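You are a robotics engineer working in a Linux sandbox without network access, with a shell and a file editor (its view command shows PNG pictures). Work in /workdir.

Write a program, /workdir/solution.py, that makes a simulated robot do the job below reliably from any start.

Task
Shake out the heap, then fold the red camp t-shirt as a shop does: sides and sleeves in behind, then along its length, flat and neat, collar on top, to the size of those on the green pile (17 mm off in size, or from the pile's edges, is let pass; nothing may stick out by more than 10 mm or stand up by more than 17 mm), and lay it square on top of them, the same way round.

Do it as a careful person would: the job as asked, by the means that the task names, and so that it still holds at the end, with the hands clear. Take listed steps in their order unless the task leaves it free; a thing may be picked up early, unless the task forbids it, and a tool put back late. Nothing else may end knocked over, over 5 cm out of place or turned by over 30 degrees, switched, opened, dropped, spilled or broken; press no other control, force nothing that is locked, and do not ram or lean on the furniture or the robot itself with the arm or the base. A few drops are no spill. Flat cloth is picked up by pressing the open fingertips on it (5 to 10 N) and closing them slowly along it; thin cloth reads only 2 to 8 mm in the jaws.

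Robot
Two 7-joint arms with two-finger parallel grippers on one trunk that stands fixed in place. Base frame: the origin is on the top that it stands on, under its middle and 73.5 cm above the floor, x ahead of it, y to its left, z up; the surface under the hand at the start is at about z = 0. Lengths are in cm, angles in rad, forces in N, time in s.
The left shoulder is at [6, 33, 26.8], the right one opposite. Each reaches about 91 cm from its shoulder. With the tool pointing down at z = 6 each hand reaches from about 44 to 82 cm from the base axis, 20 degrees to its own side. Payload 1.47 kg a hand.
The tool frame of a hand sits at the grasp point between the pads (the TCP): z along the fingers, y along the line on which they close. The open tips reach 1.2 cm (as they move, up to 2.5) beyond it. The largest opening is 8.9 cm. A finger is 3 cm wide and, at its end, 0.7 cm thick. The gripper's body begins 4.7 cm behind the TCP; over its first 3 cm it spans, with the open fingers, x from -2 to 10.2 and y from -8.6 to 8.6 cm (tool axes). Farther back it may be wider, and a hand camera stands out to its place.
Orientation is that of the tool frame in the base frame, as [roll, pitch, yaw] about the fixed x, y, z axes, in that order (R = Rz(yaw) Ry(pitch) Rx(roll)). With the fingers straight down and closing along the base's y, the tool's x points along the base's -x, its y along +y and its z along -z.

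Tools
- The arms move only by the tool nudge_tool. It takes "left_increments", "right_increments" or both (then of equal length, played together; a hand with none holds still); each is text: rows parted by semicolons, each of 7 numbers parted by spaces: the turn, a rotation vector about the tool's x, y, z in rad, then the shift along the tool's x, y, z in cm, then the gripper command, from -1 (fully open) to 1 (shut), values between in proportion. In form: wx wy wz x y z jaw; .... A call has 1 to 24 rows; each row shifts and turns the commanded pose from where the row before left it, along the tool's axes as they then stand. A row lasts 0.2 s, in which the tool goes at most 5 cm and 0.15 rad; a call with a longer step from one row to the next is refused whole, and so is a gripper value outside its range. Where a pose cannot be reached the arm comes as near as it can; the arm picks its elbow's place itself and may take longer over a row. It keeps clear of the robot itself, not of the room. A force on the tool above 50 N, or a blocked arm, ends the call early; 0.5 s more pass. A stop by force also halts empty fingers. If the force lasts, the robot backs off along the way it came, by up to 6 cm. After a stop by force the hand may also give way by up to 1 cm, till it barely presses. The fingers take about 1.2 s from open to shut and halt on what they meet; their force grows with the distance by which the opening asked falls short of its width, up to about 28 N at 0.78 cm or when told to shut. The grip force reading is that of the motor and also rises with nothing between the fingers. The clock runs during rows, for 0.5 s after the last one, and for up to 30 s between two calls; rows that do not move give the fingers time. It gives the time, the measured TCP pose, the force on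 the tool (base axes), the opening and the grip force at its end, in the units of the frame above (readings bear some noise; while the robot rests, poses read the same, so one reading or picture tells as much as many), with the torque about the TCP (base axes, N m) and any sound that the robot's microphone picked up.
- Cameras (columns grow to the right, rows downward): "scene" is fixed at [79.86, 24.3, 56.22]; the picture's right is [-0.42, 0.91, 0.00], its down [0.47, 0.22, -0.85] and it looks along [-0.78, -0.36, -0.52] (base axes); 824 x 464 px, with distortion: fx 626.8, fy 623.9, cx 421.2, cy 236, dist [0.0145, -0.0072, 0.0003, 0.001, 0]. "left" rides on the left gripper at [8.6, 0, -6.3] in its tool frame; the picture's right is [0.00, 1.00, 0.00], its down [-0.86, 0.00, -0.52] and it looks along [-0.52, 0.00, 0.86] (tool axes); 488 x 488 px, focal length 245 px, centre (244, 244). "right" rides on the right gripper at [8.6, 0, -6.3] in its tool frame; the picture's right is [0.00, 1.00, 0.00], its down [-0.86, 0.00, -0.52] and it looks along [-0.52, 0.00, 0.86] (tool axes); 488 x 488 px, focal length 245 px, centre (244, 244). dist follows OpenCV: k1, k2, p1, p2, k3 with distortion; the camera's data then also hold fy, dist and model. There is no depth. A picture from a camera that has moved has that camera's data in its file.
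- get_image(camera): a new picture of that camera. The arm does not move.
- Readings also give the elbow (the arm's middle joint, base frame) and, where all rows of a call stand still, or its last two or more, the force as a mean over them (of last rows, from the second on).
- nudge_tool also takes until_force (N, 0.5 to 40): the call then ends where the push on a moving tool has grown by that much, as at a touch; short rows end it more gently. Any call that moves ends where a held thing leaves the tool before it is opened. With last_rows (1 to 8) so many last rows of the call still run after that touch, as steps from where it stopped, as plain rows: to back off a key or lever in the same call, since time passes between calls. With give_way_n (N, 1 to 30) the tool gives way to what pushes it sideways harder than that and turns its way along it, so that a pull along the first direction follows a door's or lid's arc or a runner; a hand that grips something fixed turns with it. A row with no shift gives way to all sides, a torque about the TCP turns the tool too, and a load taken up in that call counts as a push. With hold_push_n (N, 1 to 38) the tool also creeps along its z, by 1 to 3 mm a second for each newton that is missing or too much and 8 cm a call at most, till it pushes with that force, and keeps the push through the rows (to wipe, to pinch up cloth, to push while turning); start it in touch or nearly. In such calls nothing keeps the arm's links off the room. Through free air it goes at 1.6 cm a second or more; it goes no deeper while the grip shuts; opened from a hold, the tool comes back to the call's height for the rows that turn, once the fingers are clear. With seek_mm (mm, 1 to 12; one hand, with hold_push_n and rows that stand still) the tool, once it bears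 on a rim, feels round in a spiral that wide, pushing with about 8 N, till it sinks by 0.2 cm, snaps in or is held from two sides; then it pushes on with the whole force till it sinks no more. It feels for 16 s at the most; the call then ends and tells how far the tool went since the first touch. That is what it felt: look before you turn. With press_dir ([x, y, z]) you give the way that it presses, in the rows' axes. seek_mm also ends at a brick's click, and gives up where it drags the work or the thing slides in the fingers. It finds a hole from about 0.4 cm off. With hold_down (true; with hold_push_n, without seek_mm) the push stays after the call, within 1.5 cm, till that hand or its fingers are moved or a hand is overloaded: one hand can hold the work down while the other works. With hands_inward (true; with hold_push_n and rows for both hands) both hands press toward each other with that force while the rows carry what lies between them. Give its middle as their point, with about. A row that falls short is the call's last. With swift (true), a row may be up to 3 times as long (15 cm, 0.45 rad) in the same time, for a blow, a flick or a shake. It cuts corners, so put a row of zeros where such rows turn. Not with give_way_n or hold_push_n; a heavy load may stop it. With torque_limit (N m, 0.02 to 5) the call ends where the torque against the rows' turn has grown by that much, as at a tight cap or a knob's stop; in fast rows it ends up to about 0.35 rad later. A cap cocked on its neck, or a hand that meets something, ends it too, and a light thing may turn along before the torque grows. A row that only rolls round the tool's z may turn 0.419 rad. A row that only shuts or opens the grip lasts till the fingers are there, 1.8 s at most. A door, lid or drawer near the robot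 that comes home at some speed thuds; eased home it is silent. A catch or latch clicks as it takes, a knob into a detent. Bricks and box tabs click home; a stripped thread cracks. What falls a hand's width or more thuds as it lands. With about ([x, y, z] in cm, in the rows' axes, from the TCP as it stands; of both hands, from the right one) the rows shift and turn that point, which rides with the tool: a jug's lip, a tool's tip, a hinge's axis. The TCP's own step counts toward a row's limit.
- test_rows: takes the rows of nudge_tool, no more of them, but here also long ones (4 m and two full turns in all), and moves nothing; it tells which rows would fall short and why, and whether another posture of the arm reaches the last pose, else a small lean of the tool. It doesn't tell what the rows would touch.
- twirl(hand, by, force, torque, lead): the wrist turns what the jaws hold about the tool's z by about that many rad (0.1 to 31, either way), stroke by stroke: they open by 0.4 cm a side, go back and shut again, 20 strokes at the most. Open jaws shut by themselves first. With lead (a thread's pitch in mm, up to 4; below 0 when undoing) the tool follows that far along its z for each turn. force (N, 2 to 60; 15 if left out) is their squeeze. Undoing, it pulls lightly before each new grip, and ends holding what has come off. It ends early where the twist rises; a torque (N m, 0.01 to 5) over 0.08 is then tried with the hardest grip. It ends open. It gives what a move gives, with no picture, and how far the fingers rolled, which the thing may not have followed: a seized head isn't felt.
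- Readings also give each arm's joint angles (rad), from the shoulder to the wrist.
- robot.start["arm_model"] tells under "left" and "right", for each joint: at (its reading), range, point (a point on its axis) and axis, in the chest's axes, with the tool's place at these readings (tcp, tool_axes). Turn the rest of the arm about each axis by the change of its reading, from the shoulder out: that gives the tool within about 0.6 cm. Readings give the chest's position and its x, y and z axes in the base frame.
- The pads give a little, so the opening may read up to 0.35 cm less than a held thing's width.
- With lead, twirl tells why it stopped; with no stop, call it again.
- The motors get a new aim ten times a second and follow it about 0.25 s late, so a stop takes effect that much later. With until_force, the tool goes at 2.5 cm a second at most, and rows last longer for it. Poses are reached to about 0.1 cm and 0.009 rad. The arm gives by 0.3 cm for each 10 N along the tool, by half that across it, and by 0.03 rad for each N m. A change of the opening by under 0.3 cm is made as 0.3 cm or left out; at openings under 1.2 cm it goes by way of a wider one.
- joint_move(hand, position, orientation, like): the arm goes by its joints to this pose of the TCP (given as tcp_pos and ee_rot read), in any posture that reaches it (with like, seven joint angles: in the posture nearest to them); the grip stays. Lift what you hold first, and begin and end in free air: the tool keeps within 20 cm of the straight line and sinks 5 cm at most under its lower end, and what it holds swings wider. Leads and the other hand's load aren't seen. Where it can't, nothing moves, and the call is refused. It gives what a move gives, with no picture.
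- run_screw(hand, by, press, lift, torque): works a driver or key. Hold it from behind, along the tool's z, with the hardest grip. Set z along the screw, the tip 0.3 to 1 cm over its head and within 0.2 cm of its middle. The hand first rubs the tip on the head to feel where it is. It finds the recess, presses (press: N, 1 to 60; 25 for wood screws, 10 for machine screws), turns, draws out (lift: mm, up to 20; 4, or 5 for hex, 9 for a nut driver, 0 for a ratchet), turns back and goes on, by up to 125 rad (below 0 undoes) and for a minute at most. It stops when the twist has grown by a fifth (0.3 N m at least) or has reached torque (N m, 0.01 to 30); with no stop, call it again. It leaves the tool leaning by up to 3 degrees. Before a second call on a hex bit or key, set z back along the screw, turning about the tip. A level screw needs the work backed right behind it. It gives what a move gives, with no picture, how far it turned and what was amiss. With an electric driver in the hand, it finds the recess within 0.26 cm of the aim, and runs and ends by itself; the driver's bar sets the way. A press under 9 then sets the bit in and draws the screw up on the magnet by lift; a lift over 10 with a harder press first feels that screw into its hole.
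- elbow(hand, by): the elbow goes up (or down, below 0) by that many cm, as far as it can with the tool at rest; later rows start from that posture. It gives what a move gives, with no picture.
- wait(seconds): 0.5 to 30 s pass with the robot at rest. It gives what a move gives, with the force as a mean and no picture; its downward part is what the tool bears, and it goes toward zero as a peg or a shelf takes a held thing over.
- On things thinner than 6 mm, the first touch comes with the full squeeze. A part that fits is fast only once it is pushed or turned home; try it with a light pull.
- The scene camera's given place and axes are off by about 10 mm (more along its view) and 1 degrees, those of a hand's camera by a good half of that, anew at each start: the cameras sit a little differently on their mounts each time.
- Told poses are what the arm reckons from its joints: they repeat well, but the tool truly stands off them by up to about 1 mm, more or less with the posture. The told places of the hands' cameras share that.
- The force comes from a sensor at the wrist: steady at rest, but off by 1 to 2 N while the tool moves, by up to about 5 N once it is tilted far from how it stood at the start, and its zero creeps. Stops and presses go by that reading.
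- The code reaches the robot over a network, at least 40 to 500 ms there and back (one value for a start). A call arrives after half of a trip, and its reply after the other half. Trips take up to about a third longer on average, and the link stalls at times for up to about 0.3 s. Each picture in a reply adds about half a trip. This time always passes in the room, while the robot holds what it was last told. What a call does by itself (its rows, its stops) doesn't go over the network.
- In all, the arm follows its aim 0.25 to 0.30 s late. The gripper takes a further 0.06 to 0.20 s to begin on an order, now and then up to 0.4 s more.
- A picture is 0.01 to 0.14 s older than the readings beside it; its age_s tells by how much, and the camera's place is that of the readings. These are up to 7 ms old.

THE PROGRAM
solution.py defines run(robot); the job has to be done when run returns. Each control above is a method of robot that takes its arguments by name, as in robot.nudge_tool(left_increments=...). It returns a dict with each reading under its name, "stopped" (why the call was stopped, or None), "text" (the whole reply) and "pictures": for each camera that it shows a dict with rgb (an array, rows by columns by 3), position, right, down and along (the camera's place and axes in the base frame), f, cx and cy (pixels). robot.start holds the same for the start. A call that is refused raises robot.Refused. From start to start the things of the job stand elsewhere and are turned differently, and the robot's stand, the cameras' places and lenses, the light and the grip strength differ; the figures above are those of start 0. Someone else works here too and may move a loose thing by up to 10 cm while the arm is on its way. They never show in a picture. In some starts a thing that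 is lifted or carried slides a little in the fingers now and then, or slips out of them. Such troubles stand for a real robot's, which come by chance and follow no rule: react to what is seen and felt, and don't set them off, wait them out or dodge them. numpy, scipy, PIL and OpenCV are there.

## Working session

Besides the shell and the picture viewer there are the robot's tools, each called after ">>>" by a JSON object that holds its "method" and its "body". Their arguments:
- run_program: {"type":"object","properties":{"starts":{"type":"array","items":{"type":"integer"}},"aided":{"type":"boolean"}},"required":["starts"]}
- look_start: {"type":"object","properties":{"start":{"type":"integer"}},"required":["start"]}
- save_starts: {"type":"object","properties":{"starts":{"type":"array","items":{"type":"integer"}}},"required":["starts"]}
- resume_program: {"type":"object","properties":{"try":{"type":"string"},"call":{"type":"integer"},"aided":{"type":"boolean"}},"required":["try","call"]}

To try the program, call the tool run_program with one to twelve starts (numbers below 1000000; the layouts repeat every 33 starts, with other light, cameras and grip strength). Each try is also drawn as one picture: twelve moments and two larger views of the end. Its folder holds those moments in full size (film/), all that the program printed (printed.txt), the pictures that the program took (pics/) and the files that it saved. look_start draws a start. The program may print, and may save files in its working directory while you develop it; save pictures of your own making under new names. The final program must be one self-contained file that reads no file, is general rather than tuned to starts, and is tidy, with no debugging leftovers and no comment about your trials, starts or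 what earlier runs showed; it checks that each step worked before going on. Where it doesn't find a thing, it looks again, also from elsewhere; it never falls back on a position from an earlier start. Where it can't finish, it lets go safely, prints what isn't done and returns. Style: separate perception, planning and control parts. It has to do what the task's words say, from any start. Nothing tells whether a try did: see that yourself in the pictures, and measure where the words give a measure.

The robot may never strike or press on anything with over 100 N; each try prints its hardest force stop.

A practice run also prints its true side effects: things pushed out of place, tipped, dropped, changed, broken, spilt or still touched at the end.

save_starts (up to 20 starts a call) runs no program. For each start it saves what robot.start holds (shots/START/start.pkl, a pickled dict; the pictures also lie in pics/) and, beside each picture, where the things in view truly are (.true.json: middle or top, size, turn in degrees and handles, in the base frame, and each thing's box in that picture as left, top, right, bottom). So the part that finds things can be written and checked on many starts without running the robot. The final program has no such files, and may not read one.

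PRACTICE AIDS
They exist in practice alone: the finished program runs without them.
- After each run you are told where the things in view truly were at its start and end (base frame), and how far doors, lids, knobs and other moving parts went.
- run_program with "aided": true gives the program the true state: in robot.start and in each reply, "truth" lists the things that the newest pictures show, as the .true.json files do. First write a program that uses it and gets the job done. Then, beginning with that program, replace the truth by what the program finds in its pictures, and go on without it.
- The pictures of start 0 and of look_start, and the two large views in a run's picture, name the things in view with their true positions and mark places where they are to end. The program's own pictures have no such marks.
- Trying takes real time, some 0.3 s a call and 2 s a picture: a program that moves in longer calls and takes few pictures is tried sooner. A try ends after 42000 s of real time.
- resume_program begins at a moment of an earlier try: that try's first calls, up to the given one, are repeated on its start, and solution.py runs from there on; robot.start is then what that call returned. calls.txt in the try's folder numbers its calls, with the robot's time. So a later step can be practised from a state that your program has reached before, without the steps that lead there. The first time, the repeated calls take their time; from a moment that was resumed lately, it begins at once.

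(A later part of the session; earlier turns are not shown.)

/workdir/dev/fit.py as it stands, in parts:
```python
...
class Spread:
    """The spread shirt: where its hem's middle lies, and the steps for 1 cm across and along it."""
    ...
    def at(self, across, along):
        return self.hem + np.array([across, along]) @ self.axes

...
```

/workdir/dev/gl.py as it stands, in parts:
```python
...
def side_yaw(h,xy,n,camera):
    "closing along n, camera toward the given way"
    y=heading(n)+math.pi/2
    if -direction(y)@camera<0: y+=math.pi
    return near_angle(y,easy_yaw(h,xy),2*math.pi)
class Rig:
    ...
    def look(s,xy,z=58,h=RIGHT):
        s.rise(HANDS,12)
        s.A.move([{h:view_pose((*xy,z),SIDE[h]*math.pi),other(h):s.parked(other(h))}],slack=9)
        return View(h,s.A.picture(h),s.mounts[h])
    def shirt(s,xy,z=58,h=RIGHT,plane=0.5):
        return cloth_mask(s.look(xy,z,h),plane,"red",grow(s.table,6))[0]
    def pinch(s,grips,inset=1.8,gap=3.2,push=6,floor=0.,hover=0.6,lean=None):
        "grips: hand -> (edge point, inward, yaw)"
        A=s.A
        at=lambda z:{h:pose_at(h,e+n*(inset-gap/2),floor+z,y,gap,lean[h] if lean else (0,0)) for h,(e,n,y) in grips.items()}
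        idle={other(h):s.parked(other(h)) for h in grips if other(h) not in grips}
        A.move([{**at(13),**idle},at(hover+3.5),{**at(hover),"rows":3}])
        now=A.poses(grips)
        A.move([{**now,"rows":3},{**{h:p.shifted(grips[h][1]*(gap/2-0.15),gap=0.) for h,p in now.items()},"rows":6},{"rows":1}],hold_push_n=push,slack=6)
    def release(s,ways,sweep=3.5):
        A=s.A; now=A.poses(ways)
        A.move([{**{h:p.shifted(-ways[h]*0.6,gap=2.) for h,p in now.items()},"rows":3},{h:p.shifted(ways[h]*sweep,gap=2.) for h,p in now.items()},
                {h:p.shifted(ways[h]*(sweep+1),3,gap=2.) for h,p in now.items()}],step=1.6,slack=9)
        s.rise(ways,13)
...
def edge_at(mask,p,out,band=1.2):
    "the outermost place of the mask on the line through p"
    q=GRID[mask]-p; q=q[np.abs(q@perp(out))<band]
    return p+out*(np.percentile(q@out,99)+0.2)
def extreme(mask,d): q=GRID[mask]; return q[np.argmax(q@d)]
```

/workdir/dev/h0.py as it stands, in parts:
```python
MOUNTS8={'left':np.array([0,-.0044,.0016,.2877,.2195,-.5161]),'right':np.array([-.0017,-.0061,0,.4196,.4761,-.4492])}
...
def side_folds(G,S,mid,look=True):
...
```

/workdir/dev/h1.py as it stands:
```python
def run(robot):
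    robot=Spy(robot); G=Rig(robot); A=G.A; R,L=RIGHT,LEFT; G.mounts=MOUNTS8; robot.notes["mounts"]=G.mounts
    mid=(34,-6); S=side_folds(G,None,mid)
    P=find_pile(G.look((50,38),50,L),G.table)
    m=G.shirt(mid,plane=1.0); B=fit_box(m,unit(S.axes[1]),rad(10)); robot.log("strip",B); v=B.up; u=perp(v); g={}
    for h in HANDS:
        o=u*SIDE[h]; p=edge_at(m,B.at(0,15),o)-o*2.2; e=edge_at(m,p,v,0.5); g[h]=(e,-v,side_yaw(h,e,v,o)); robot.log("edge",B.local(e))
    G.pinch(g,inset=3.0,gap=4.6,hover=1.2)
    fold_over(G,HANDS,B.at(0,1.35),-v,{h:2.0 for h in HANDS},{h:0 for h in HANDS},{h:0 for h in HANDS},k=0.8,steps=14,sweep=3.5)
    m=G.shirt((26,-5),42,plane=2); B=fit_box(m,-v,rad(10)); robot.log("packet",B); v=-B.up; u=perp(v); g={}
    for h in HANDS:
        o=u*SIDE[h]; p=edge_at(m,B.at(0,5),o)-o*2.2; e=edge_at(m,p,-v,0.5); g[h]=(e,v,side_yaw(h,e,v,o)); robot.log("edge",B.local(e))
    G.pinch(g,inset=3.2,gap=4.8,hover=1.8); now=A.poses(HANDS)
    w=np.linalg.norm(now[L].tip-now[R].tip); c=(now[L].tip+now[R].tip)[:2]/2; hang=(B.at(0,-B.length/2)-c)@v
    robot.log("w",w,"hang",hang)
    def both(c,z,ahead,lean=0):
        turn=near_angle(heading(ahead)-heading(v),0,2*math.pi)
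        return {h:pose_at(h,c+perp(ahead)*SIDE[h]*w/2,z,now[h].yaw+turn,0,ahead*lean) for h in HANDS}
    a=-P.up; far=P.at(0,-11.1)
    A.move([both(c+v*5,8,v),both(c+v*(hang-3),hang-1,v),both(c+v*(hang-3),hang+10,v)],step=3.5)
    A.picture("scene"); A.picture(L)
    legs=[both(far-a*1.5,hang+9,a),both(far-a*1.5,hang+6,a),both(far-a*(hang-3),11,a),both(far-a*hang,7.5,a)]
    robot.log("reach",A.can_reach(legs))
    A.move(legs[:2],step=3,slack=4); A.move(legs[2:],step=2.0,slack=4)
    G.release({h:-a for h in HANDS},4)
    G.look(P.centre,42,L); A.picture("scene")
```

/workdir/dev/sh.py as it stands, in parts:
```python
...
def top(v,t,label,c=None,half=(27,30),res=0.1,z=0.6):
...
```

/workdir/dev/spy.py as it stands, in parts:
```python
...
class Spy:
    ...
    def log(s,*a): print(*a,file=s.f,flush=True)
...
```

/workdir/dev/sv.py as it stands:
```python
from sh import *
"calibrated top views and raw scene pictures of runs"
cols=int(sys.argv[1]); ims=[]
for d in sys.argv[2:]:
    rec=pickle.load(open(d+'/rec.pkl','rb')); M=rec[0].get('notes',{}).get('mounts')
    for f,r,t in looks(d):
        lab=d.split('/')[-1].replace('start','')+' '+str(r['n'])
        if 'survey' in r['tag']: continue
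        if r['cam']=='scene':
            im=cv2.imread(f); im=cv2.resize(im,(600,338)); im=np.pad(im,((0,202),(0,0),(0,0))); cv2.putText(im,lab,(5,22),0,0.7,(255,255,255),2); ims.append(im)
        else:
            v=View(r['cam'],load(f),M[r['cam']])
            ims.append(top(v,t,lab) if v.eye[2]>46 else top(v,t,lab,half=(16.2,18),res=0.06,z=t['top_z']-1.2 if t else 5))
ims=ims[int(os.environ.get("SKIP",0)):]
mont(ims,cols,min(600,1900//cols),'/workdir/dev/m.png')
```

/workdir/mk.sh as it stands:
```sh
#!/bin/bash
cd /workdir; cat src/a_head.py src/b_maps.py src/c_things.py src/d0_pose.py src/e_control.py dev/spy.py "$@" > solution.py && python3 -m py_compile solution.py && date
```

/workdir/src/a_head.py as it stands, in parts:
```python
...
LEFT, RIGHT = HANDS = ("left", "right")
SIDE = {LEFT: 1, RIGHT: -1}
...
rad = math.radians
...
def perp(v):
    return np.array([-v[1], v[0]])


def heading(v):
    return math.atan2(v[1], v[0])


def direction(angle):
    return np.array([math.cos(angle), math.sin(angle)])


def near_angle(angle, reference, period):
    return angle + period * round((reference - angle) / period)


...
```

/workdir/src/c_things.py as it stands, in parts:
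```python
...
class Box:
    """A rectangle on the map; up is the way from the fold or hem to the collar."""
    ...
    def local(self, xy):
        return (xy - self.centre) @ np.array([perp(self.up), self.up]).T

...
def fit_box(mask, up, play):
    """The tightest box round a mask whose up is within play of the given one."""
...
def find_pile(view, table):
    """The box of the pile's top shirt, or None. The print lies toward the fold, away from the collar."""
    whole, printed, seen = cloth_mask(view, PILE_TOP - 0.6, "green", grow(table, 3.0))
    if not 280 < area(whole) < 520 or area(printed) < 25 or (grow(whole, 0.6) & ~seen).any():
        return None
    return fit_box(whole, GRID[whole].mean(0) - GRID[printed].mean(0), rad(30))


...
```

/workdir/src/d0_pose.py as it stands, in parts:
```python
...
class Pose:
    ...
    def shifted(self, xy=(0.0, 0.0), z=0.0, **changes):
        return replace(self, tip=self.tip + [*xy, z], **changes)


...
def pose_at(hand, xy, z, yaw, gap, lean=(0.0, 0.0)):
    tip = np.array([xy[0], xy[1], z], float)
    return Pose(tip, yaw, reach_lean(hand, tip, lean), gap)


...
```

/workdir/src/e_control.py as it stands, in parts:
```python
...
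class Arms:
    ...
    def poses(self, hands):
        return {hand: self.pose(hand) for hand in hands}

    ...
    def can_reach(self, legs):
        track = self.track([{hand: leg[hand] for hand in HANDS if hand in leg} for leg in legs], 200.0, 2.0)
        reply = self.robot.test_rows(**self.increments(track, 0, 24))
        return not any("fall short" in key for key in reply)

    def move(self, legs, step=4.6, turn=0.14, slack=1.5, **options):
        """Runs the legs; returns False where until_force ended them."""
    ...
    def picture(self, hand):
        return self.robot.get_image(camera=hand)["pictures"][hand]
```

View /workdir/dev/m.png

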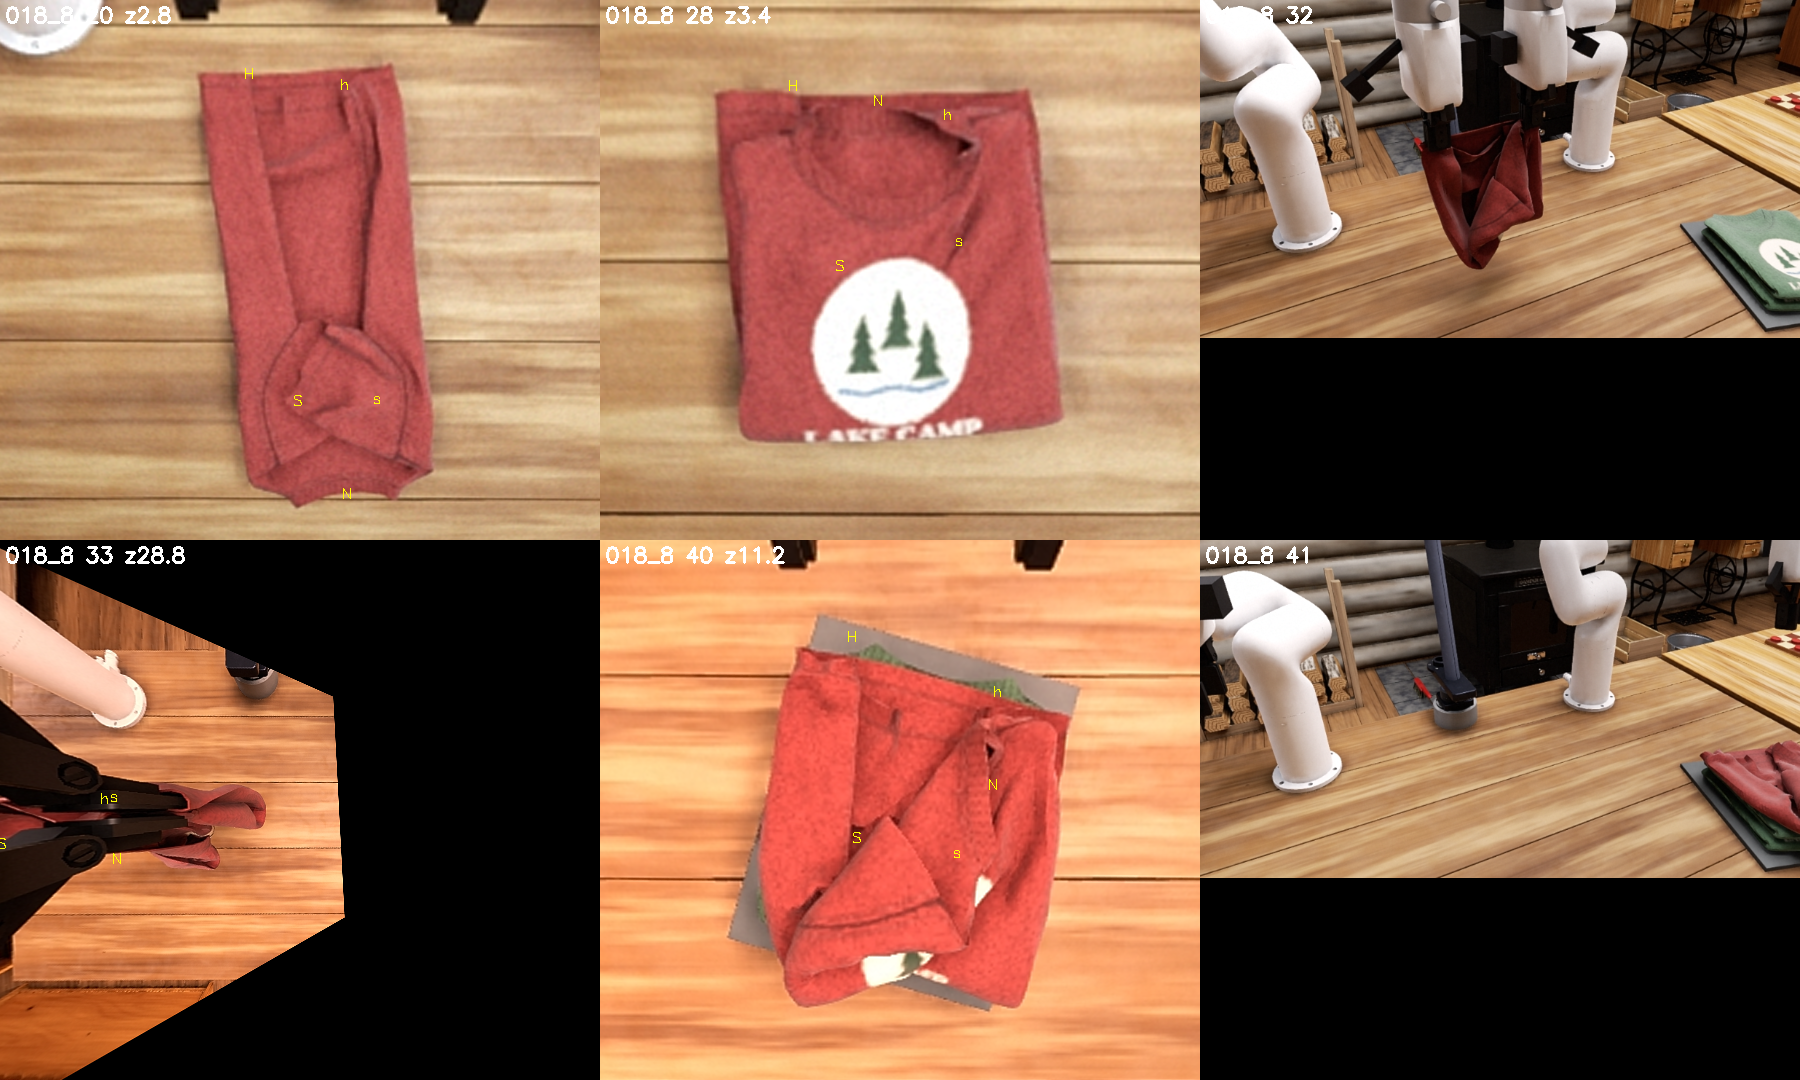

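```bash
cd /workdir && sed -n 76,86p runs/018_start8/calls.txt; grep -n "t=22" runs/018_start8/log.txt | cut -c1-80; python3 - <<'E'
s=open('dev/h1.py').read()
s=s.replace("S=side_folds(G,None,mid)","S=Spread(None,np.array([[0,1],[1,0.1]]))").replace("B.at(0,1.35),-v,{h:2.0 for","B.at(0,-0.4),-v,{h:2.4 for").replace('; A.picture(L)','').replace('G.look(P.centre,42,L); A.picture("scene")','G.look(P.centre,42,L)')
open('dev/h1.py','w').write(s)
E
./mk.sh dev/gl.py dev/fit.py dev/h0.py dev/h1.py
```

```text
76 212.1 s nudge_tool
77 212.3 s test_rows
78 217.3 s nudge_tool
79 220.3 s nudge_tool
80 221.9 s nudge_tool
81 226.1 s nudge_tool
82 226.3 s get_image
83 229.9 s nudge_tool
84 230.2 s get_image
85 235.6 s nudge_tool
86 239.3 s nudge_tool
15:[15] fold_over/release t=220.3 real=180 | l [47.3,-11.1,6.9] F[-0.9,-0.5,0.0]
16:[16] release/rise t=221.9 real=182 | l [47.1,-10.5,15.4] F[-0.8,-0.4,-0.3] g1
17:[17] look t=226.1 real=185 | l [43.1,37.9,41.9] F[-0.9,-0.4,-0.3] g3.84 e55 |
19:[19] shirt/look t=229.9 real=189 | l [30.0,40.0,32.5] F[-0.6,-0.4,-0.2] g3.84
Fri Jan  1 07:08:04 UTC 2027
```

>>> {"method": "resume_program", "body": {"try": "018_start8", "call": 80, "aided": true}}

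```text
start 8: the program ran to its end; ended at 282 s after 23 calls; force stops 0; side effects: none; picture: runs/019_start8/film.png
truly, at the start (base frame, cm): red camp t-shirt middle [41.7, -7.1, 2.9], its own corners (two of the hem, then the upper outer ends) [[36.8, -3.9, 0.1], [43.1, -4.9, 0.1], [50.1, -4.5, 0.2], [34.6, -9.6, 0.1]], the middle of its top edge [47.5, -8.3, 1.7], 20% lying open; folded green t-shirt middle [51.6, 40.8, 4.0], turned 76.0 degrees
truly, at the end (base frame, cm): red camp t-shirt middle [53.3, 35.2, 5.1], its own corners (two of the hem, then the upper outer ends) [[51.5, 19.4, 0.4], [45.3, 27.4, 1.0], [54.9, 39.6, 7.0], [56.0, 37.1, 6.3]], the middle of its top edge [43.4, 43.6, 5.2], 36% lying open; folded green t-shirt middle [51.6, 40.8, 4.0], turned 76.0 degrees; folded green t-shirt middle [51.7, 40.6, 1.9], turned 73.0 degrees; shirt board middle [51.8, 40.4, 0.5], turned 74.0 degrees
```

```bash
cd /workdir; SKIP=2 python3 dev/sv.py 3 runs/019_start8; cut -c1-200 runs/019_start8/log.txt | grep -v "look\|rise" | tail -n +4
```

```text
[5] pinch t=235.7 real=23 | l [53.8,4.6,3.9] F[-0.5,-0.3,-0.1] g4.56 e48 | r [55.0,-9.5,3.9] F[0.2,-0.1,-0.1] g4.6 e49 
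[6] pinch t=238.5 real=57 | l [51.9,4.3,3.0] F[1.0,-1.0,5.4] g0.44 e49 | r [53.1,-9.7,3.0] F[1.6,0.4,5.4] g0.32 e50 
[7] test fold_over/can_reach
[8] fold_over t=245.0 real=145 | l [15.9,0.6,4.6] F[-0.9,-0.5,0.8] g0.4 e56 | r [17.8,-13.5,4.7] F[0.0,-0.1,1.2] g0.28 e55 
[9] fold_over/release t=247.4 real=174 | l [11.4,0.1,7.7] F[-0.9,-0.4,-0.5] g1.96 e55 | r [13.3,-14.0,7.7] F[0.0,0.0,-0.2] g2.0 e51 
packet Box(centre=array([23.13029066, -5.79728416]), up=array([-0.99413098, -0.10818316]), width=np.float64(19.434663579430044), length=np.float64(20.94936184903081))
edge [-7.29808296  9.55375235]
edge [7.70401356 9.66427361]
[13] pinch t=257.6 real=190 | l [13.7,0.4,4.4] F[-0.7,-0.3,0.0] g4.76 e56 | r [15.1,-14.3,4.3] F[0.0,-0.2,0.1] g4.92 e54 
[14] pinch t=260.4 real=235 | l [15.9,0.5,3.4] F[-2.4,-0.3,5.7] g0.6 e56 | r [17.3,-14.1,3.4] F[-1.7,-0.7,5.3] g0.48 e56 
w 14.58373903304755 hang 17.046821374864617
[15]  t=263.4 real=281 | l [29.8,2.1,29.5] F[-0.4,-0.7,-0.5] g0.4 e55 | r [31.2,-12.5,29.4] F[0.0,0.1,-0.5] g0.48 e54 
[17] test can_reach
reach True
[18]  t=268.9 real=357 | l [63.0,44.9,25.5] F[-0.5,-0.3,0.0] g0.4 e52 | r [58.2,29.7,25.1] F[-0.1,0.1,0.2] g0.44 e41 
[19]  t=272.3 real=417 | l [48.0,49.2,9.9] F[-0.4,-0.5,-0.2] g0.4 e55 | r [43.6,34.4,9.8] F[0.0,-0.5,-0.3] g0.48 e37 
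[20] release t=274.7 real=447 | l [43.3,50.6,13.0] F[-0.6,-0.2,-0.2] g2.04 e56 | r [38.8,35.8,12.7] F[0.1,-0.3,-0.3] g2.04 e40 
```

View /workdir/dev/m.png

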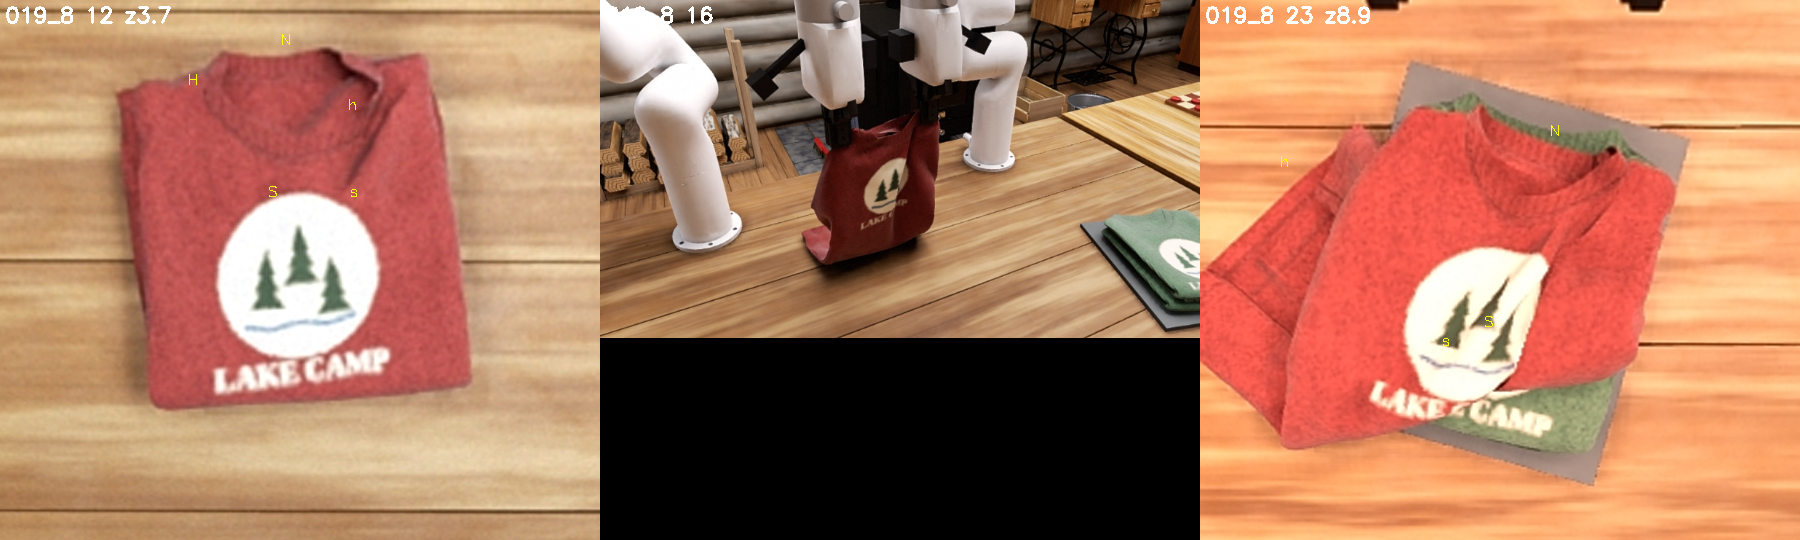

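```bash
cd /workdir && cat > dev/h1.py <<'E'
def run(robot):
    robot=Spy(robot); G=Rig(robot); A=G.A; R,L=RIGHT,LEFT; G.mounts=MOUNTS8; robot.notes["mounts"]=G.mounts
    mid=(34,-6); P=find_pile(G.look((50,38),50,L),G.table); robot.notes["pile"]=vars(P)
    m=G.shirt(mid,plane=1.0); B=fit_box(m,np.array([1,0.1]),rad(10)); robot.log("strip",B); v=B.up; u=perp(v); g={}
    for h in HANDS:
        o=u*SIDE[h]; p=edge_at(m,B.at(0,15),o)-o*2.0; e=B.at(B.local(p)[0],B.length/2-1.3); g[h]=(e,-v,side_yaw(h,e,v,o)); robot.log("edge",B.local(e))
    G.pinch(g,inset=3.0,gap=4.6,hover=1.2); now=A.poses(HANDS)
    w=np.linalg.norm(now[L].tip-now[R].tip); c=(now[L].tip+now[R].tip)[:2]/2; hang=(c-B.at(0,-B.length/2))@v
    robot.log("w",w,"hang",hang)
    def both(c,z,ahead,lean=0):
        turn=near_angle(heading(ahead)-heading(v),0,2*math.pi)
        return {h:pose_at(h,c+perp(ahead)*SIDE[h]*w/2,z,now[h].yaw+turn,0,ahead*lean) for h in HANDS}
    a=-P.up; at=lambda s,z:both(P.at(0,11.1-s),5.1+z,a)
    A.move([both(c-v*6,9,v),both(c-v*(hang-10),hang-8,v),both(c-v*(hang-10),hang+9,v)],step=3.5)
    A.move([at(5,hang+4)],step=3,slack=4); A.picture("scene"); A.picture(L)
    A.move([at(5,hang+1),at(23,hang-17.5),at(7,4.5),at(3.9,2.4)],step=2.2,slack=4)
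    G.release({h:-a for h in HANDS},4)
    G.look(P.centre,42,L); A.picture("scene")
E
./mk.sh dev/gl.py dev/fit.py dev/h0.py dev/h1.py
python3 - <<'E'
s=open('/workdir/dev/sv.py').read()
s=s.replace("""            ims.append(top(v,t,lab) if v.eye[2]>46 else top(v,t,lab,half=(16.2,18),res=0.06,z=t['top_z']-1.2 if t else 5))""",
"""            if r['tag'].split('/')[-1] not in ('look','shirt'):
                im=np.pad(cv2.resize(cv2.imread(f),(540,540)),((0,0),(0,60),(0,0))); cv2.putText(im,lab,(5,22),0,0.7,(255,255,255),2); ims.append(im); continue
            im=top(v,t,lab) if v.eye[2]>46 else top(v,t,lab,half=(16.2,18),res=0.06,z=6.6 if t and t['top_z']>6.5 else 1.8)
            g=[q for q in r['truth'] or [] if 'green' in q['name'] and q['centre'][2]>3]
            if g and v.eye[2]<46:
                B=Box(np.array(g[0]['centre'][:2]),direction(rad(g[0]['yaw']+90)),18.9,22.9)
                Q=np.array([B.at(a*9.45,b*11.45) for a,b in((1,1),(1,-1),(-1,-1),(-1,1))])
                cv2.polylines(im,[((Q-v.eye[:2]+[16.2,18])[:,::-1]/0.06).round().astype(np.int32)],True,(255,255,0),1)
            ims.append(im)""")
open('/workdir/dev/sv.py','w').write(s)
E
```

```text
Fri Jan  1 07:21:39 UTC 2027
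```

>>> {"method": "resume_program", "body": {"try": "018_start8", "call": 80, "aided": true}}

```text
start 8: the program ran to its end; ended at 265 s after 17 calls; force stops 0; side effects: none; picture: runs/020_start8/film.png
truly, at the start (base frame, cm): red camp t-shirt middle [41.7, -7.1, 2.9], its own corners (two of the hem, then the upper outer ends) [[36.8, -3.9, 0.1], [43.1, -4.9, 0.1], [50.1, -4.5, 0.2], [34.6, -9.6, 0.1]], the middle of its top edge [47.5, -8.3, 1.7], 20% lying open; folded green t-shirt middle [51.6, 40.8, 4.0], turned 76.0 degrees
truly, at the end (base frame, cm): red camp t-shirt middle [51.9, 41.1, 6.4], its own corners (two of the hem, then the upper outer ends) [[41.5, 41.7, 5.9], [44.4, 50.0, 5.5], [50.4, 38.7, 6.7], [51.6, 44.7, 6.0]], the middle of its top edge [41.2, 43.2, 7.0], 27% lying open; folded green t-shirt middle [51.6, 40.8, 4.0], turned 76.0 degrees; folded green t-shirt middle [51.7, 40.6, 1.9], turned 73.0 degrees; shirt board middle [51.8, 40.4, 0.5], turned 74.0 degrees
```

```bash
cd /workdir; SKIP=2 python3 dev/sv.py 4 runs/020_start8; cut -c1-200 runs/020_start8/log.txt | grep -v "look\|rise" | tail -n +4
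```

```text
[5] pinch t=233.3 real=14 | l [53.4,4.9,3.6] F[-0.6,-0.6,-0.1] g4.56 e48 | r [55.1,-9.7,3.8] F[0.0,-0.3,-0.2] g4.6 e49 
[6] pinch t=236.1 real=49 | l [51.4,4.6,2.9] F[0.6,-0.6,5.5] g0.48 e49 | r [53.1,-9.9,3.0] F[0.9,-0.1,5.6] g0.4 e50 
w 14.59218947716191 hang 38.33384096856671
[7]  t=241.1 real=116 | l [23.2,1.4,49.4] F[-0.5,-0.6,-0.5] g0.44 e56 | r [25.1,-12.8,49.7] F[0.1,0.1,-0.6] g0.32 e55 
[8]  t=246.3 real=176 | l [47.6,49.3,50.0] F[-0.7,-0.7,-0.5] g0.44 e56 | r [43.0,33.6,49.3] F[0.0,0.2,-0.4] g0.32 e49 
[11]  t=251.4 real=250 | l [65.2,44.4,28.3] F[-0.5,-0.7,-0.4] g0.44 e51 | r [60.2,29.0,27.8] F[0.0,0.0,-0.5] g0.32 e42 
[12]  t=255.6 real=323 | l [46.8,49.5,10.0] F[-0.3,-0.6,0.4] g0.44 e55 | r [42.3,34.8,9.9] F[0.9,0.4,0.4] g0.32 e38 
[13] release t=258.0 real=357 | l [41.9,50.9,12.9] F[-0.5,-0.4,-0.4] g2.04 e56 | r [37.5,36.1,12.9] F[0.5,-0.2,-0.1] g2.0 e40 
```

View /workdir/dev/m.png

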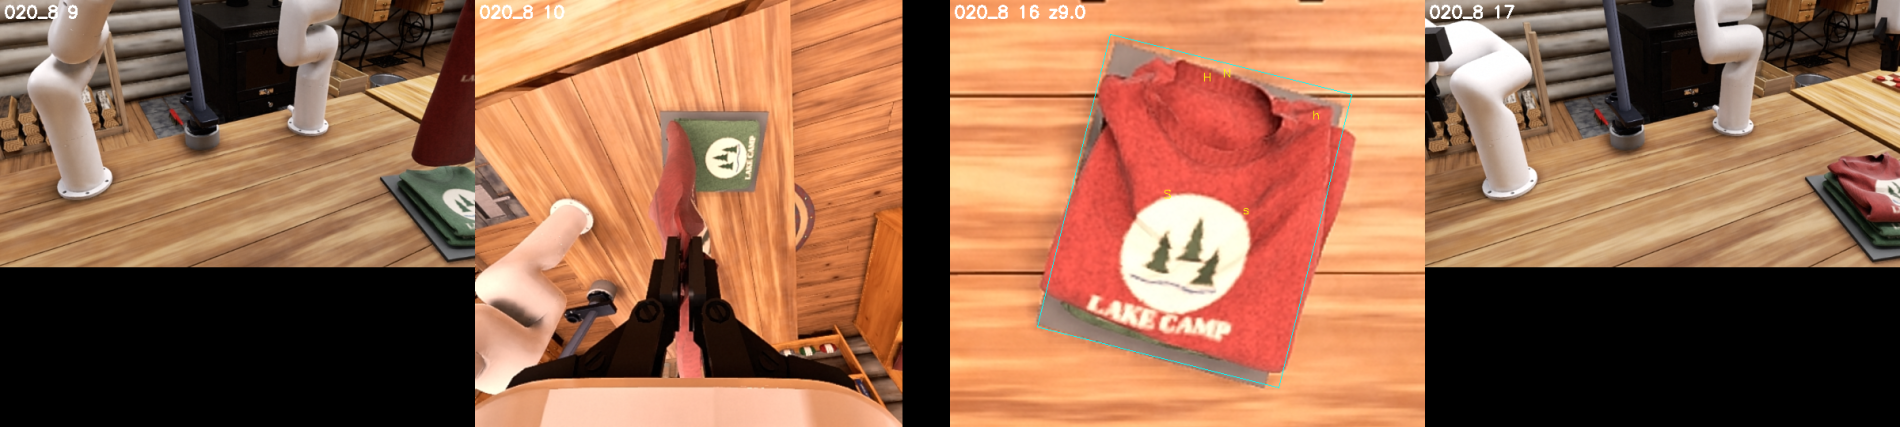

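```bash
cd /workdir && ls runs/020_start8/film runs/020_start8/pics; python3 - <<'E'
import cv2,glob,numpy as np
f=sorted(glob.glob('/workdir/runs/020_start8/pics/*left.png'))[-1]
im=cv2.imread(f)[0:300,100:400]; im=cv2.resize(im,None,fx=2.6,fy=2.6,interpolation=cv2.INTER_CUBIC)
fl=cv2.imread('/workdir/runs/020_start8/film.png'); print(fl.shape)
b=fl[fl.shape[0]//2:]; b=cv2.resize(b,(1120,int(b.shape[0]*1120/b.shape[1])))
H=max(im.shape[0],b.shape[0]); P=lambda x:np.pad(x,((0,H-x.shape[0]),(0,0),(0,0)))
cv2.imwrite('/workdir/dev/m.png',np.hstack([P(im),P(b)]))
E
```

```text
runs/020_start8/film:
00_220s.png
01_233s.png
02_233s.png
03_246s.png
04_246s.png
05_247s.png
06_247s.png
07_264s.png
08_264s.png
09_265s.png
10_265s.png
11_265s.png

runs/020_start8/pics:
113_left.json
113_left.png
115_right.json
115_right.png
122_scene.json
122_scene.png
123_left.json
123_left.png
130_left.json
130_left.png
131_scene.json
131_scene.png
(1000, 1280, 3)
```

View /workdir/dev/m.png

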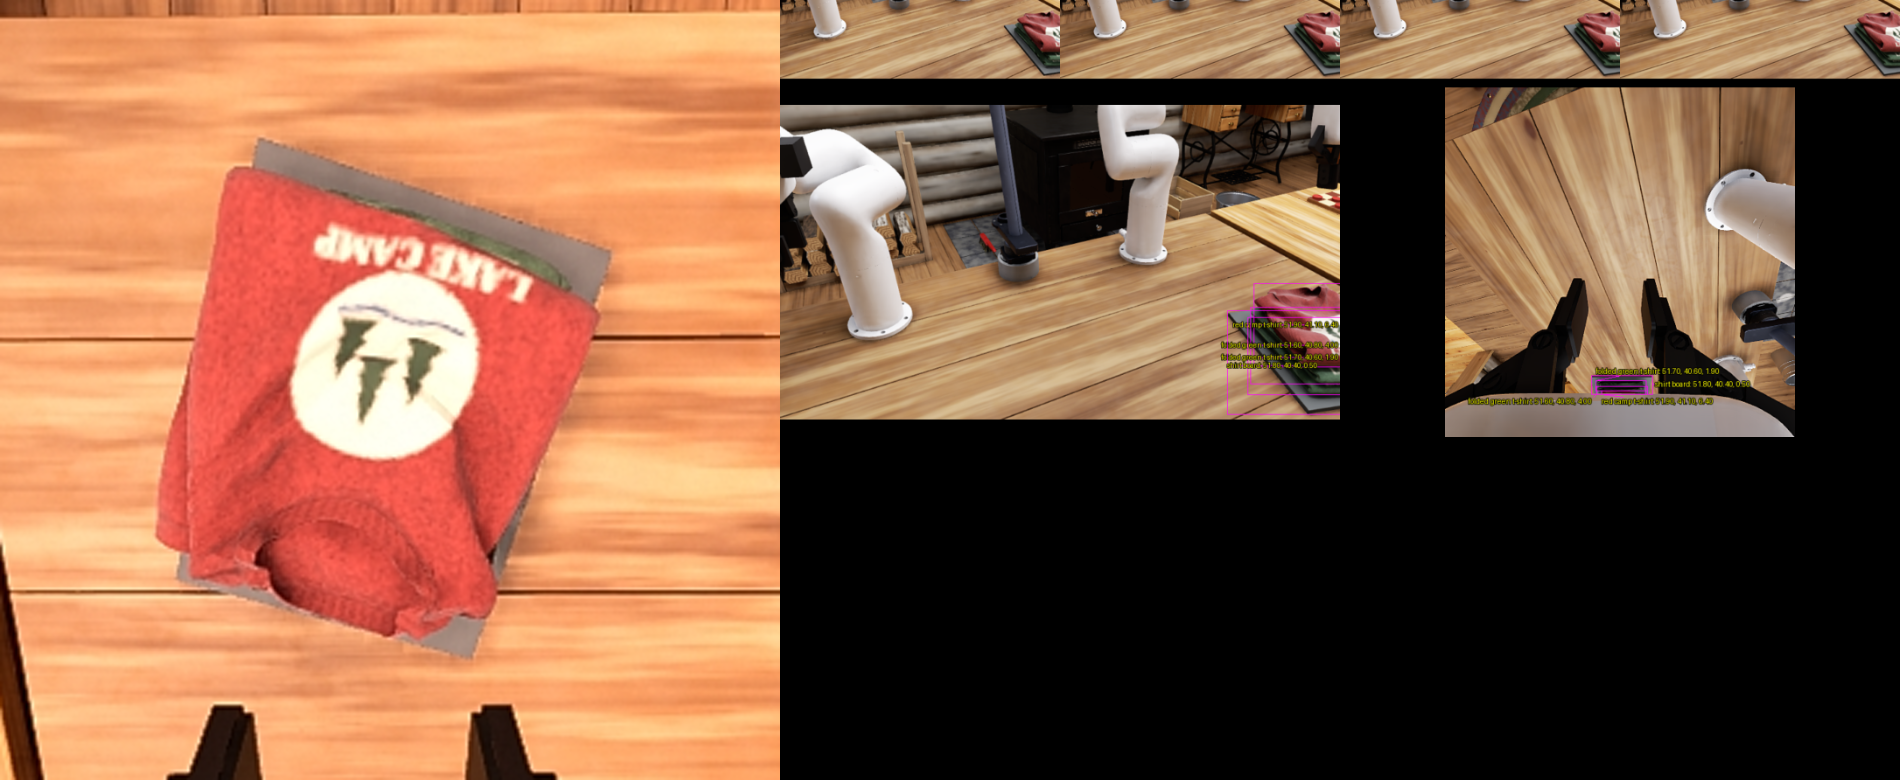

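```bash
cd /workdir && grep "look" runs/020_start8/log.txt | grep "\[\[" | cut -c1-200; grep "look" runs/015_start8/log.txt | grep "\[\[" | tail -5| cut -c1-200; python3 - <<'E'
import cv2,glob,numpy as np
a=cv2.imread('/workdir/runs/020_start8/pics/123_left.png')[60:330,140:360]; a=cv2.resize(a,None,fx=3,fy=3,interpolation=cv2.INTER_CUBIC)
fs=sorted(glob.glob('/workdir/runs/015_start8/pics/*scene.png')); b=cv2.imread(fs[0])[0:330,180:450]; b=cv2.resize(b,(663,810),interpolation=cv2.INTER_CUBIC)
cv2.imwrite('/workdir/dev/m.png',np.hstack([a,b]))
E
```

```text
[2] look left look [[[14.3, -11.9, 0.5], [15.4, -2.3, 1.6], [47.0, -7.0, 1.2], [46.8, 1.0, 1.5]], [56.3, -2.1, 0.3], 0.55, 2.8]
[4] look right shirt/look [[[14.3, -11.9, 0.5], [15.4, -2.3, 1.6], [47.0, -7.0, 1.2], [46.8, 1.0, 1.5]], [56.3, -2.1, 0.3], 0.55, 2.8]
[9] look scene  [[[42.9, 43.3, 8.6], [44.1, 47.2, 9.2], [44.0, 39.7, 39.7], [45.8, 46.3, 41.4]], [46.7, 41.8, 48.6], 0.09, 49.3]
[10] look left  [[[42.8, 42.3, 8.4], [43.3, 47.3, 9.3], [43.9, 39.8, 39.7], [45.8, 46.3, 41.4]], [46.7, 41.8, 48.6], 0.09, 49.3]
[16] look left look [[[41.5, 41.7, 5.9], [44.4, 50.0, 5.5], [50.4, 38.7, 6.7], [51.6, 44.7, 6.0]], [41.2, 43.2, 7.0], 0.27, 9.0]
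[17] look scene  [[[41.5, 41.7, 5.9], [44.4, 50.0, 5.5], [50.4, 38.7, 6.7], [51.6, 44.7, 6.0]], [41.2, 43.2, 7.0], 0.27, 9.0]
[21] look right shirt/look [[[15.0, -10.8, 1.0], [15.7, -5.1, 1.8], [46.5, -9.3, 1.7], [46.8, -1.5, 1.4]], [56.7, -4.9, 0.3], 0.53, 2.9]
[25] look scene  [[[18.8, -11.9, 6.2], [17.1, -4.8, 8.4], [20.2, -10.6, 37.1], [16.2, -16.1, 31.7]], [20.2, -8.9, 49.3], 0.11, 49.8]
[28] look scene  [[[43.7, 35.5, 5.3], [44.3, 47.8, 5.4], [46.2, 41.3, 33.5], [40.6, 34.2, 27.2]], [46.7, 41.2, 46.6], 0.11, 47.2]
[33] look left look [[[45.3, 36.2, 5.2], [44.6, 47.7, 5.2], [54.0, 39.6, 6.7], [54.0, 28.0, 0.1]], [41.2, 42.5, 7.2], 0.29, 9.2]
[34] look scene  [[[45.3, 36.2, 5.2], [44.6, 47.7, 5.2], [54.0, 39.6, 6.7], [54.0, 28.0, 0.1]], [41.2, 42.5, 7.2], 0.29, 9.2]
```

View /workdir/dev/m.png

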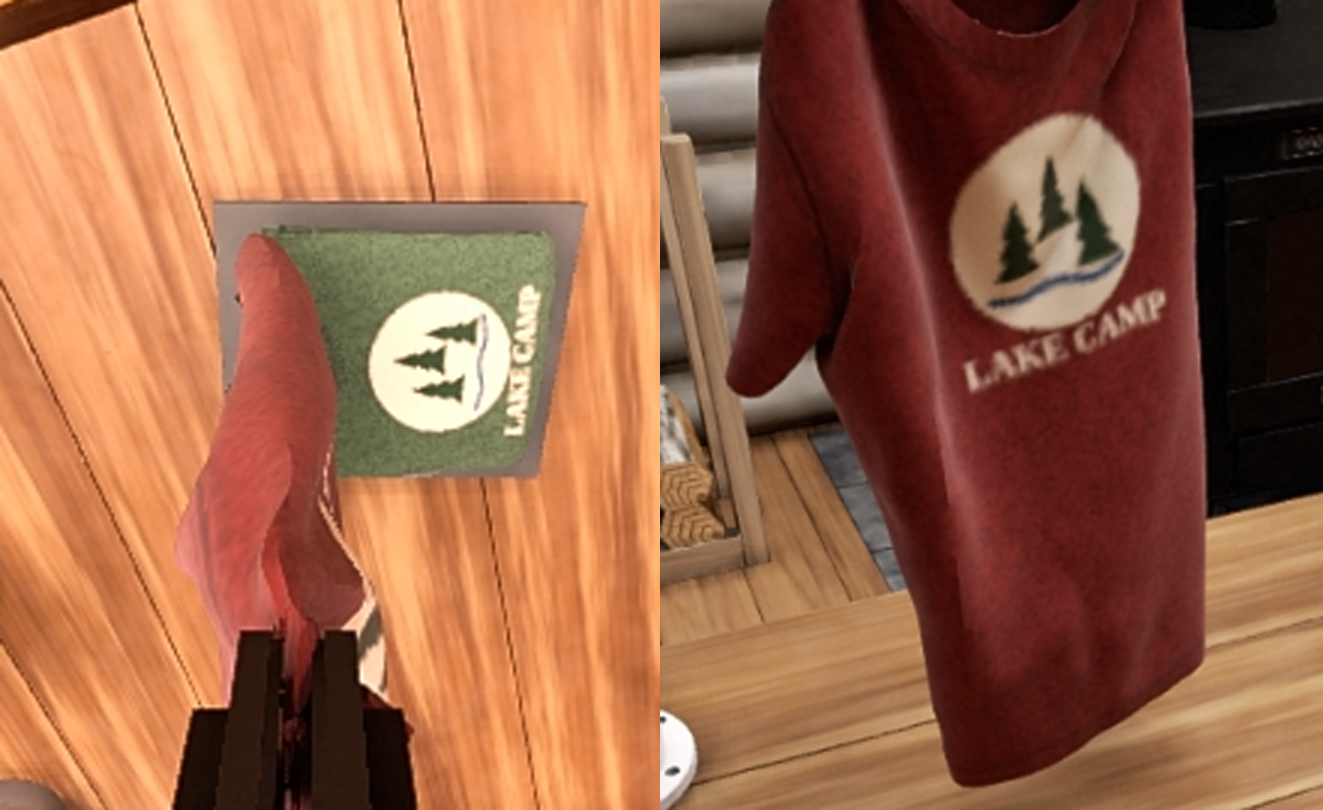

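```bash
cd /workdir && cat > dev/h1.py <<'E'
def run(robot):
    robot=Spy(robot); G=Rig(robot); A=G.A; R,L=RIGHT,LEFT; G.mounts=MOUNTS8; robot.notes["mounts"]=G.mounts
    mid=(34,-6); P=find_pile(G.look((50,38),50,L),G.table); robot.notes["pile"]=vars(P)
    m=G.shirt(mid,plane=0.8); B=fit_box(m,np.array([1,0.1]),rad(10)); robot.log("strip",B); v=B.up; u=perp(v); g={}; goal={}
    for h in HANDS:
        o=u*SIDE[h]; C=extreme(m,0.84*o+0.54*v); n=-v*math.cos(rad(27))-o*math.sin(rad(27)); g[h]=(C,n,side_yaw(h,C,n,o)); robot.log("corner",B.local(C))
        hem=extreme(m,o-v); robot.log("hem",B.local(hem)); goal[h]=B.at(B.local(C)[0]+B.local(hem+extreme(m,-o-v)-B.centre)[0]/2,B.local(hem)[1]-0.8)
    G.pinch(g,inset=2.5,gap=4.2,hover=1.2); now=A.poses(HANDS); legs=[]
    for f in np.arange(1,15)/14:
        leg={}
        for h,p in now.items():
            k=p.tip[:2]-g[h][0]; end=goal[h]+u*(k@u)-v*(k@v); d=np.linalg.norm(end-p.tip[:2])/2
            leg[h]=pose_at(h,p.tip[:2]+(end-p.tip[:2])*(1-math.cos(math.pi*f))/2,p.tip[2]+(2.3-p.tip[2])*f+0.8*d*math.sin(math.pi*f),p.yaw-SIDE[h]*rad(54)*f,0)
        legs.append(leg)
    A.move(legs,step=3.5)
    G.release({h:-v*math.cos(rad(27))+u*SIDE[h]*math.sin(rad(27)) for h in HANDS},3.5)
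    m=G.shirt((26,-5),42,plane=1.5); B=fit_box(m,-v,rad(10)); robot.log("packet",B); v=-B.up; u=perp(v); g={}
    for h in HANDS:
        o=u*SIDE[h]; e=edge_at(m,B.at(0,B.length/2-4.0),o); g[h]=(e,-o,side_yaw(h,e,o,v)); robot.log("edge",B.local(e))
    G.pinch(g,inset=2.3,gap=4.0,hover=1.8,lean={h:g[h][1]*rad(18) for h in HANDS}); now=A.poses(HANDS)
    w=np.linalg.norm(now[L].tip-now[R].tip); c=(now[L].tip+now[R].tip)[:2]/2; hang=(B.at(0,-B.length/2)-c)@v
    robot.log("w",w,"hang",hang)
    def both(c,z,ahead,lean=0):
        turn=near_angle(heading(ahead)-heading(v),0,2*math.pi)
        return {h:pose_at(h,c+perp(ahead)*SIDE[h]*w/2,z,now[h].yaw+turn,0,ahead*lean-perp(ahead)*SIDE[h]*rad(18)) for h in HANDS}
    a=-P.up; far=P.at(0,-11.1)
    A.move([both(c+v*5,8,v),both(c+v*(hang-3),hang-1,v),both(c+v*(hang-3),hang+10,v)],step=3.5)
    A.picture("scene"); A.picture(R)
    legs=[both(far-a*1.5,hang+9,a),both(far-a*1.5,hang+6,a),both(far-a*(hang-2),10.5,a),both(far-a*hang,6.2,a)]
    robot.log("reach",A.can_reach(legs))
    A.move(legs[:2],step=3,slack=4); A.move(legs[2:],step=2.0,slack=4)
    now=A.poses(HANDS); out={h:perp(a)*SIDE[h] for h in HANDS}
    A.move([{**{h:p.shifted(out[h]*0.7,0.3,gap=2.) for h,p in now.items()},"rows":3},{h:p.shifted(out[h]*1.5,1.4,gap=2.) for h,p in now.items()},{h:p.shifted(out[h]*4.5,1.4,gap=2.) for h,p in now.items()},{h:p.shifted(out[h]*5,5,gap=2.) for h,p in now.items()}],step=1.6,slack=9)
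    G.look(P.centre,42,L); A.picture("scene")
E
./mk.sh dev/gl.py dev/fit.py dev/h0.py dev/h1.py
```

```text
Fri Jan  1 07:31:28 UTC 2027
```

>>> {"method": "resume_program", "body": {"try": "018_start8", "call": 80, "aided": true}}

```text
start 8: the program ran to its end; ended at 281 s after 24 calls; force stops 0; side effects: none; picture: runs/021_start8/film.png
truly, at the start (base frame, cm): red camp t-shirt middle [41.7, -7.1, 2.9], its own corners (two of the hem, then the upper outer ends) [[36.8, -3.9, 0.1], [43.1, -4.9, 0.1], [50.1, -4.5, 0.2], [34.6, -9.6, 0.1]], the middle of its top edge [47.5, -8.3, 1.7], 20% lying open; folded green t-shirt middle [51.6, 40.8, 4.0], turned 76.0 degrees
truly, at the end (base frame, cm): red camp t-shirt middle [56.1, 41.0, 7.0], its own corners (two of the hem, then the upper outer ends) [[41.4, 36.3, 5.2], [53.7, 30.4, 2.9], [56.9, 42.3, 5.3], [53.1, 45.2, 6.1]], the middle of its top edge [51.1, 48.4, 8.2], 24% lying open; folded green t-shirt middle [51.6, 40.8, 4.0], turned 76.0 degrees; folded green t-shirt middle [51.7, 40.6, 1.9], turned 73.0 degrees; shirt board middle [51.8, 40.4, 0.5], turned 74.0 degrees
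```

```bash
cd /workdir; SKIP=2 python3 dev/sv.py 3 runs/021_start8; cut -c1-300 runs/021_start8/log.txt | grep -v "look\|rise" 
```

```text
strip Box(centre=array([35.17335325, -4.54413177]), up=array([0.99314906, 0.11685436]), width=np.float64(19.165521785670677), length=np.float64(42.44677573778887))
corner [ 8.49391955 19.75453536]
hem [  9.39412742 -20.41547368]
corner [-9.12572917 18.88967754]
hem [ -9.37055843 -21.81781635]
[5] pinch t=234.0 real=16 | l [53.5,6.0,3.7] F[-0.6,-0.3,-0.1] g4.24 e49 | r [54.7,-11.2,3.8] F[-0.2,-0.2,0.0] g4.0 e50 
[6] pinch t=236.8 real=47 | l [52.1,4.9,2.9] F[0.7,0.2,4.6] g0.36 e48 | r [53.1,-10.5,2.9] F[1.3,-0.2,4.6] g0.16 e50 
[7]  t=240.4 real=96 | l [35.5,2.9,18.1] F[-0.6,-0.5,-0.4] g0.36 e56 | r [36.3,-12.5,18.6] F[0.5,0.0,-0.3] g0.0 e56 
[8]  t=243.9 real=141 | l [14.9,0.6,4.4] F[-0.5,-0.2,0.2] g0.36 e56 | r [15.1,-15.0,4.6] F[-0.1,-0.3,0.0] g0.0 e53 
[9] release t=247.4 real=179 | l [10.7,2.2,7.5] F[-0.7,-0.4,-0.2] g1.96 e55 | r [11.3,-17.5,7.7] F[0.0,-0.1,-0.4] g2.0 e24 
packet Box(centre=array([23.95255101, -5.31616932]), up=array([-0.9884659 , -0.15144358]), width=np.float64(20.267824284696886), length=np.float64(20.244842605324248))
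edge [-10.00311738   6.1224213 ]
edge [10.25058759  6.1224213 ]
[13] pinch t=256.5 real=193 | l [16.2,4.0,4.4] F[-0.3,-0.2,-0.2] g4.0 e57 | r [19.8,-16.7,4.2] F[0.5,-0.2,-0.1] g3.8 e27 
[14] pinch t=259.2 real=228 | l [16.5,1.8,3.4] F[-0.5,1.1,3.0] g0.36 e56 | r [19.4,-14.5,3.0] F[-0.2,-1.2,3.0] g0.36 e28 
w 15.207215348640142 hang 16.318328587213994
[15]  t=262.6 real=270 | l [29.6,3.9,28.7] F[-0.1,0.1,-0.8] g0.36 e54 | r [32.2,-12.8,28.8] F[0.1,-0.1,-0.5] g0.36 e34 
[18] test can_reach
reach True
[19]  t=269.7 real=361 | l [63.2,46.1,24.7] F[-0.4,0.1,-0.6] g0.36 e47 | r [58.5,29.3,24.3] F[0.0,-0.3,0.2] g0.36 e41 
[20]  t=273.1 real=414 | l [49.0,50.1,8.6] F[0.1,0.2,0.5] g0.36 e50 | r [44.4,33.9,8.6] F[0.5,-0.1,0.5] g0.36 e37 
[21]  t=275.7 real=444 | l [50.4,54.9,13.6] F[-0.2,0.2,0.0] g1.96 e49 | r [43.0,29.1,13.5] F[-0.1,-0.2,-0.2] g2.04 e44 
```

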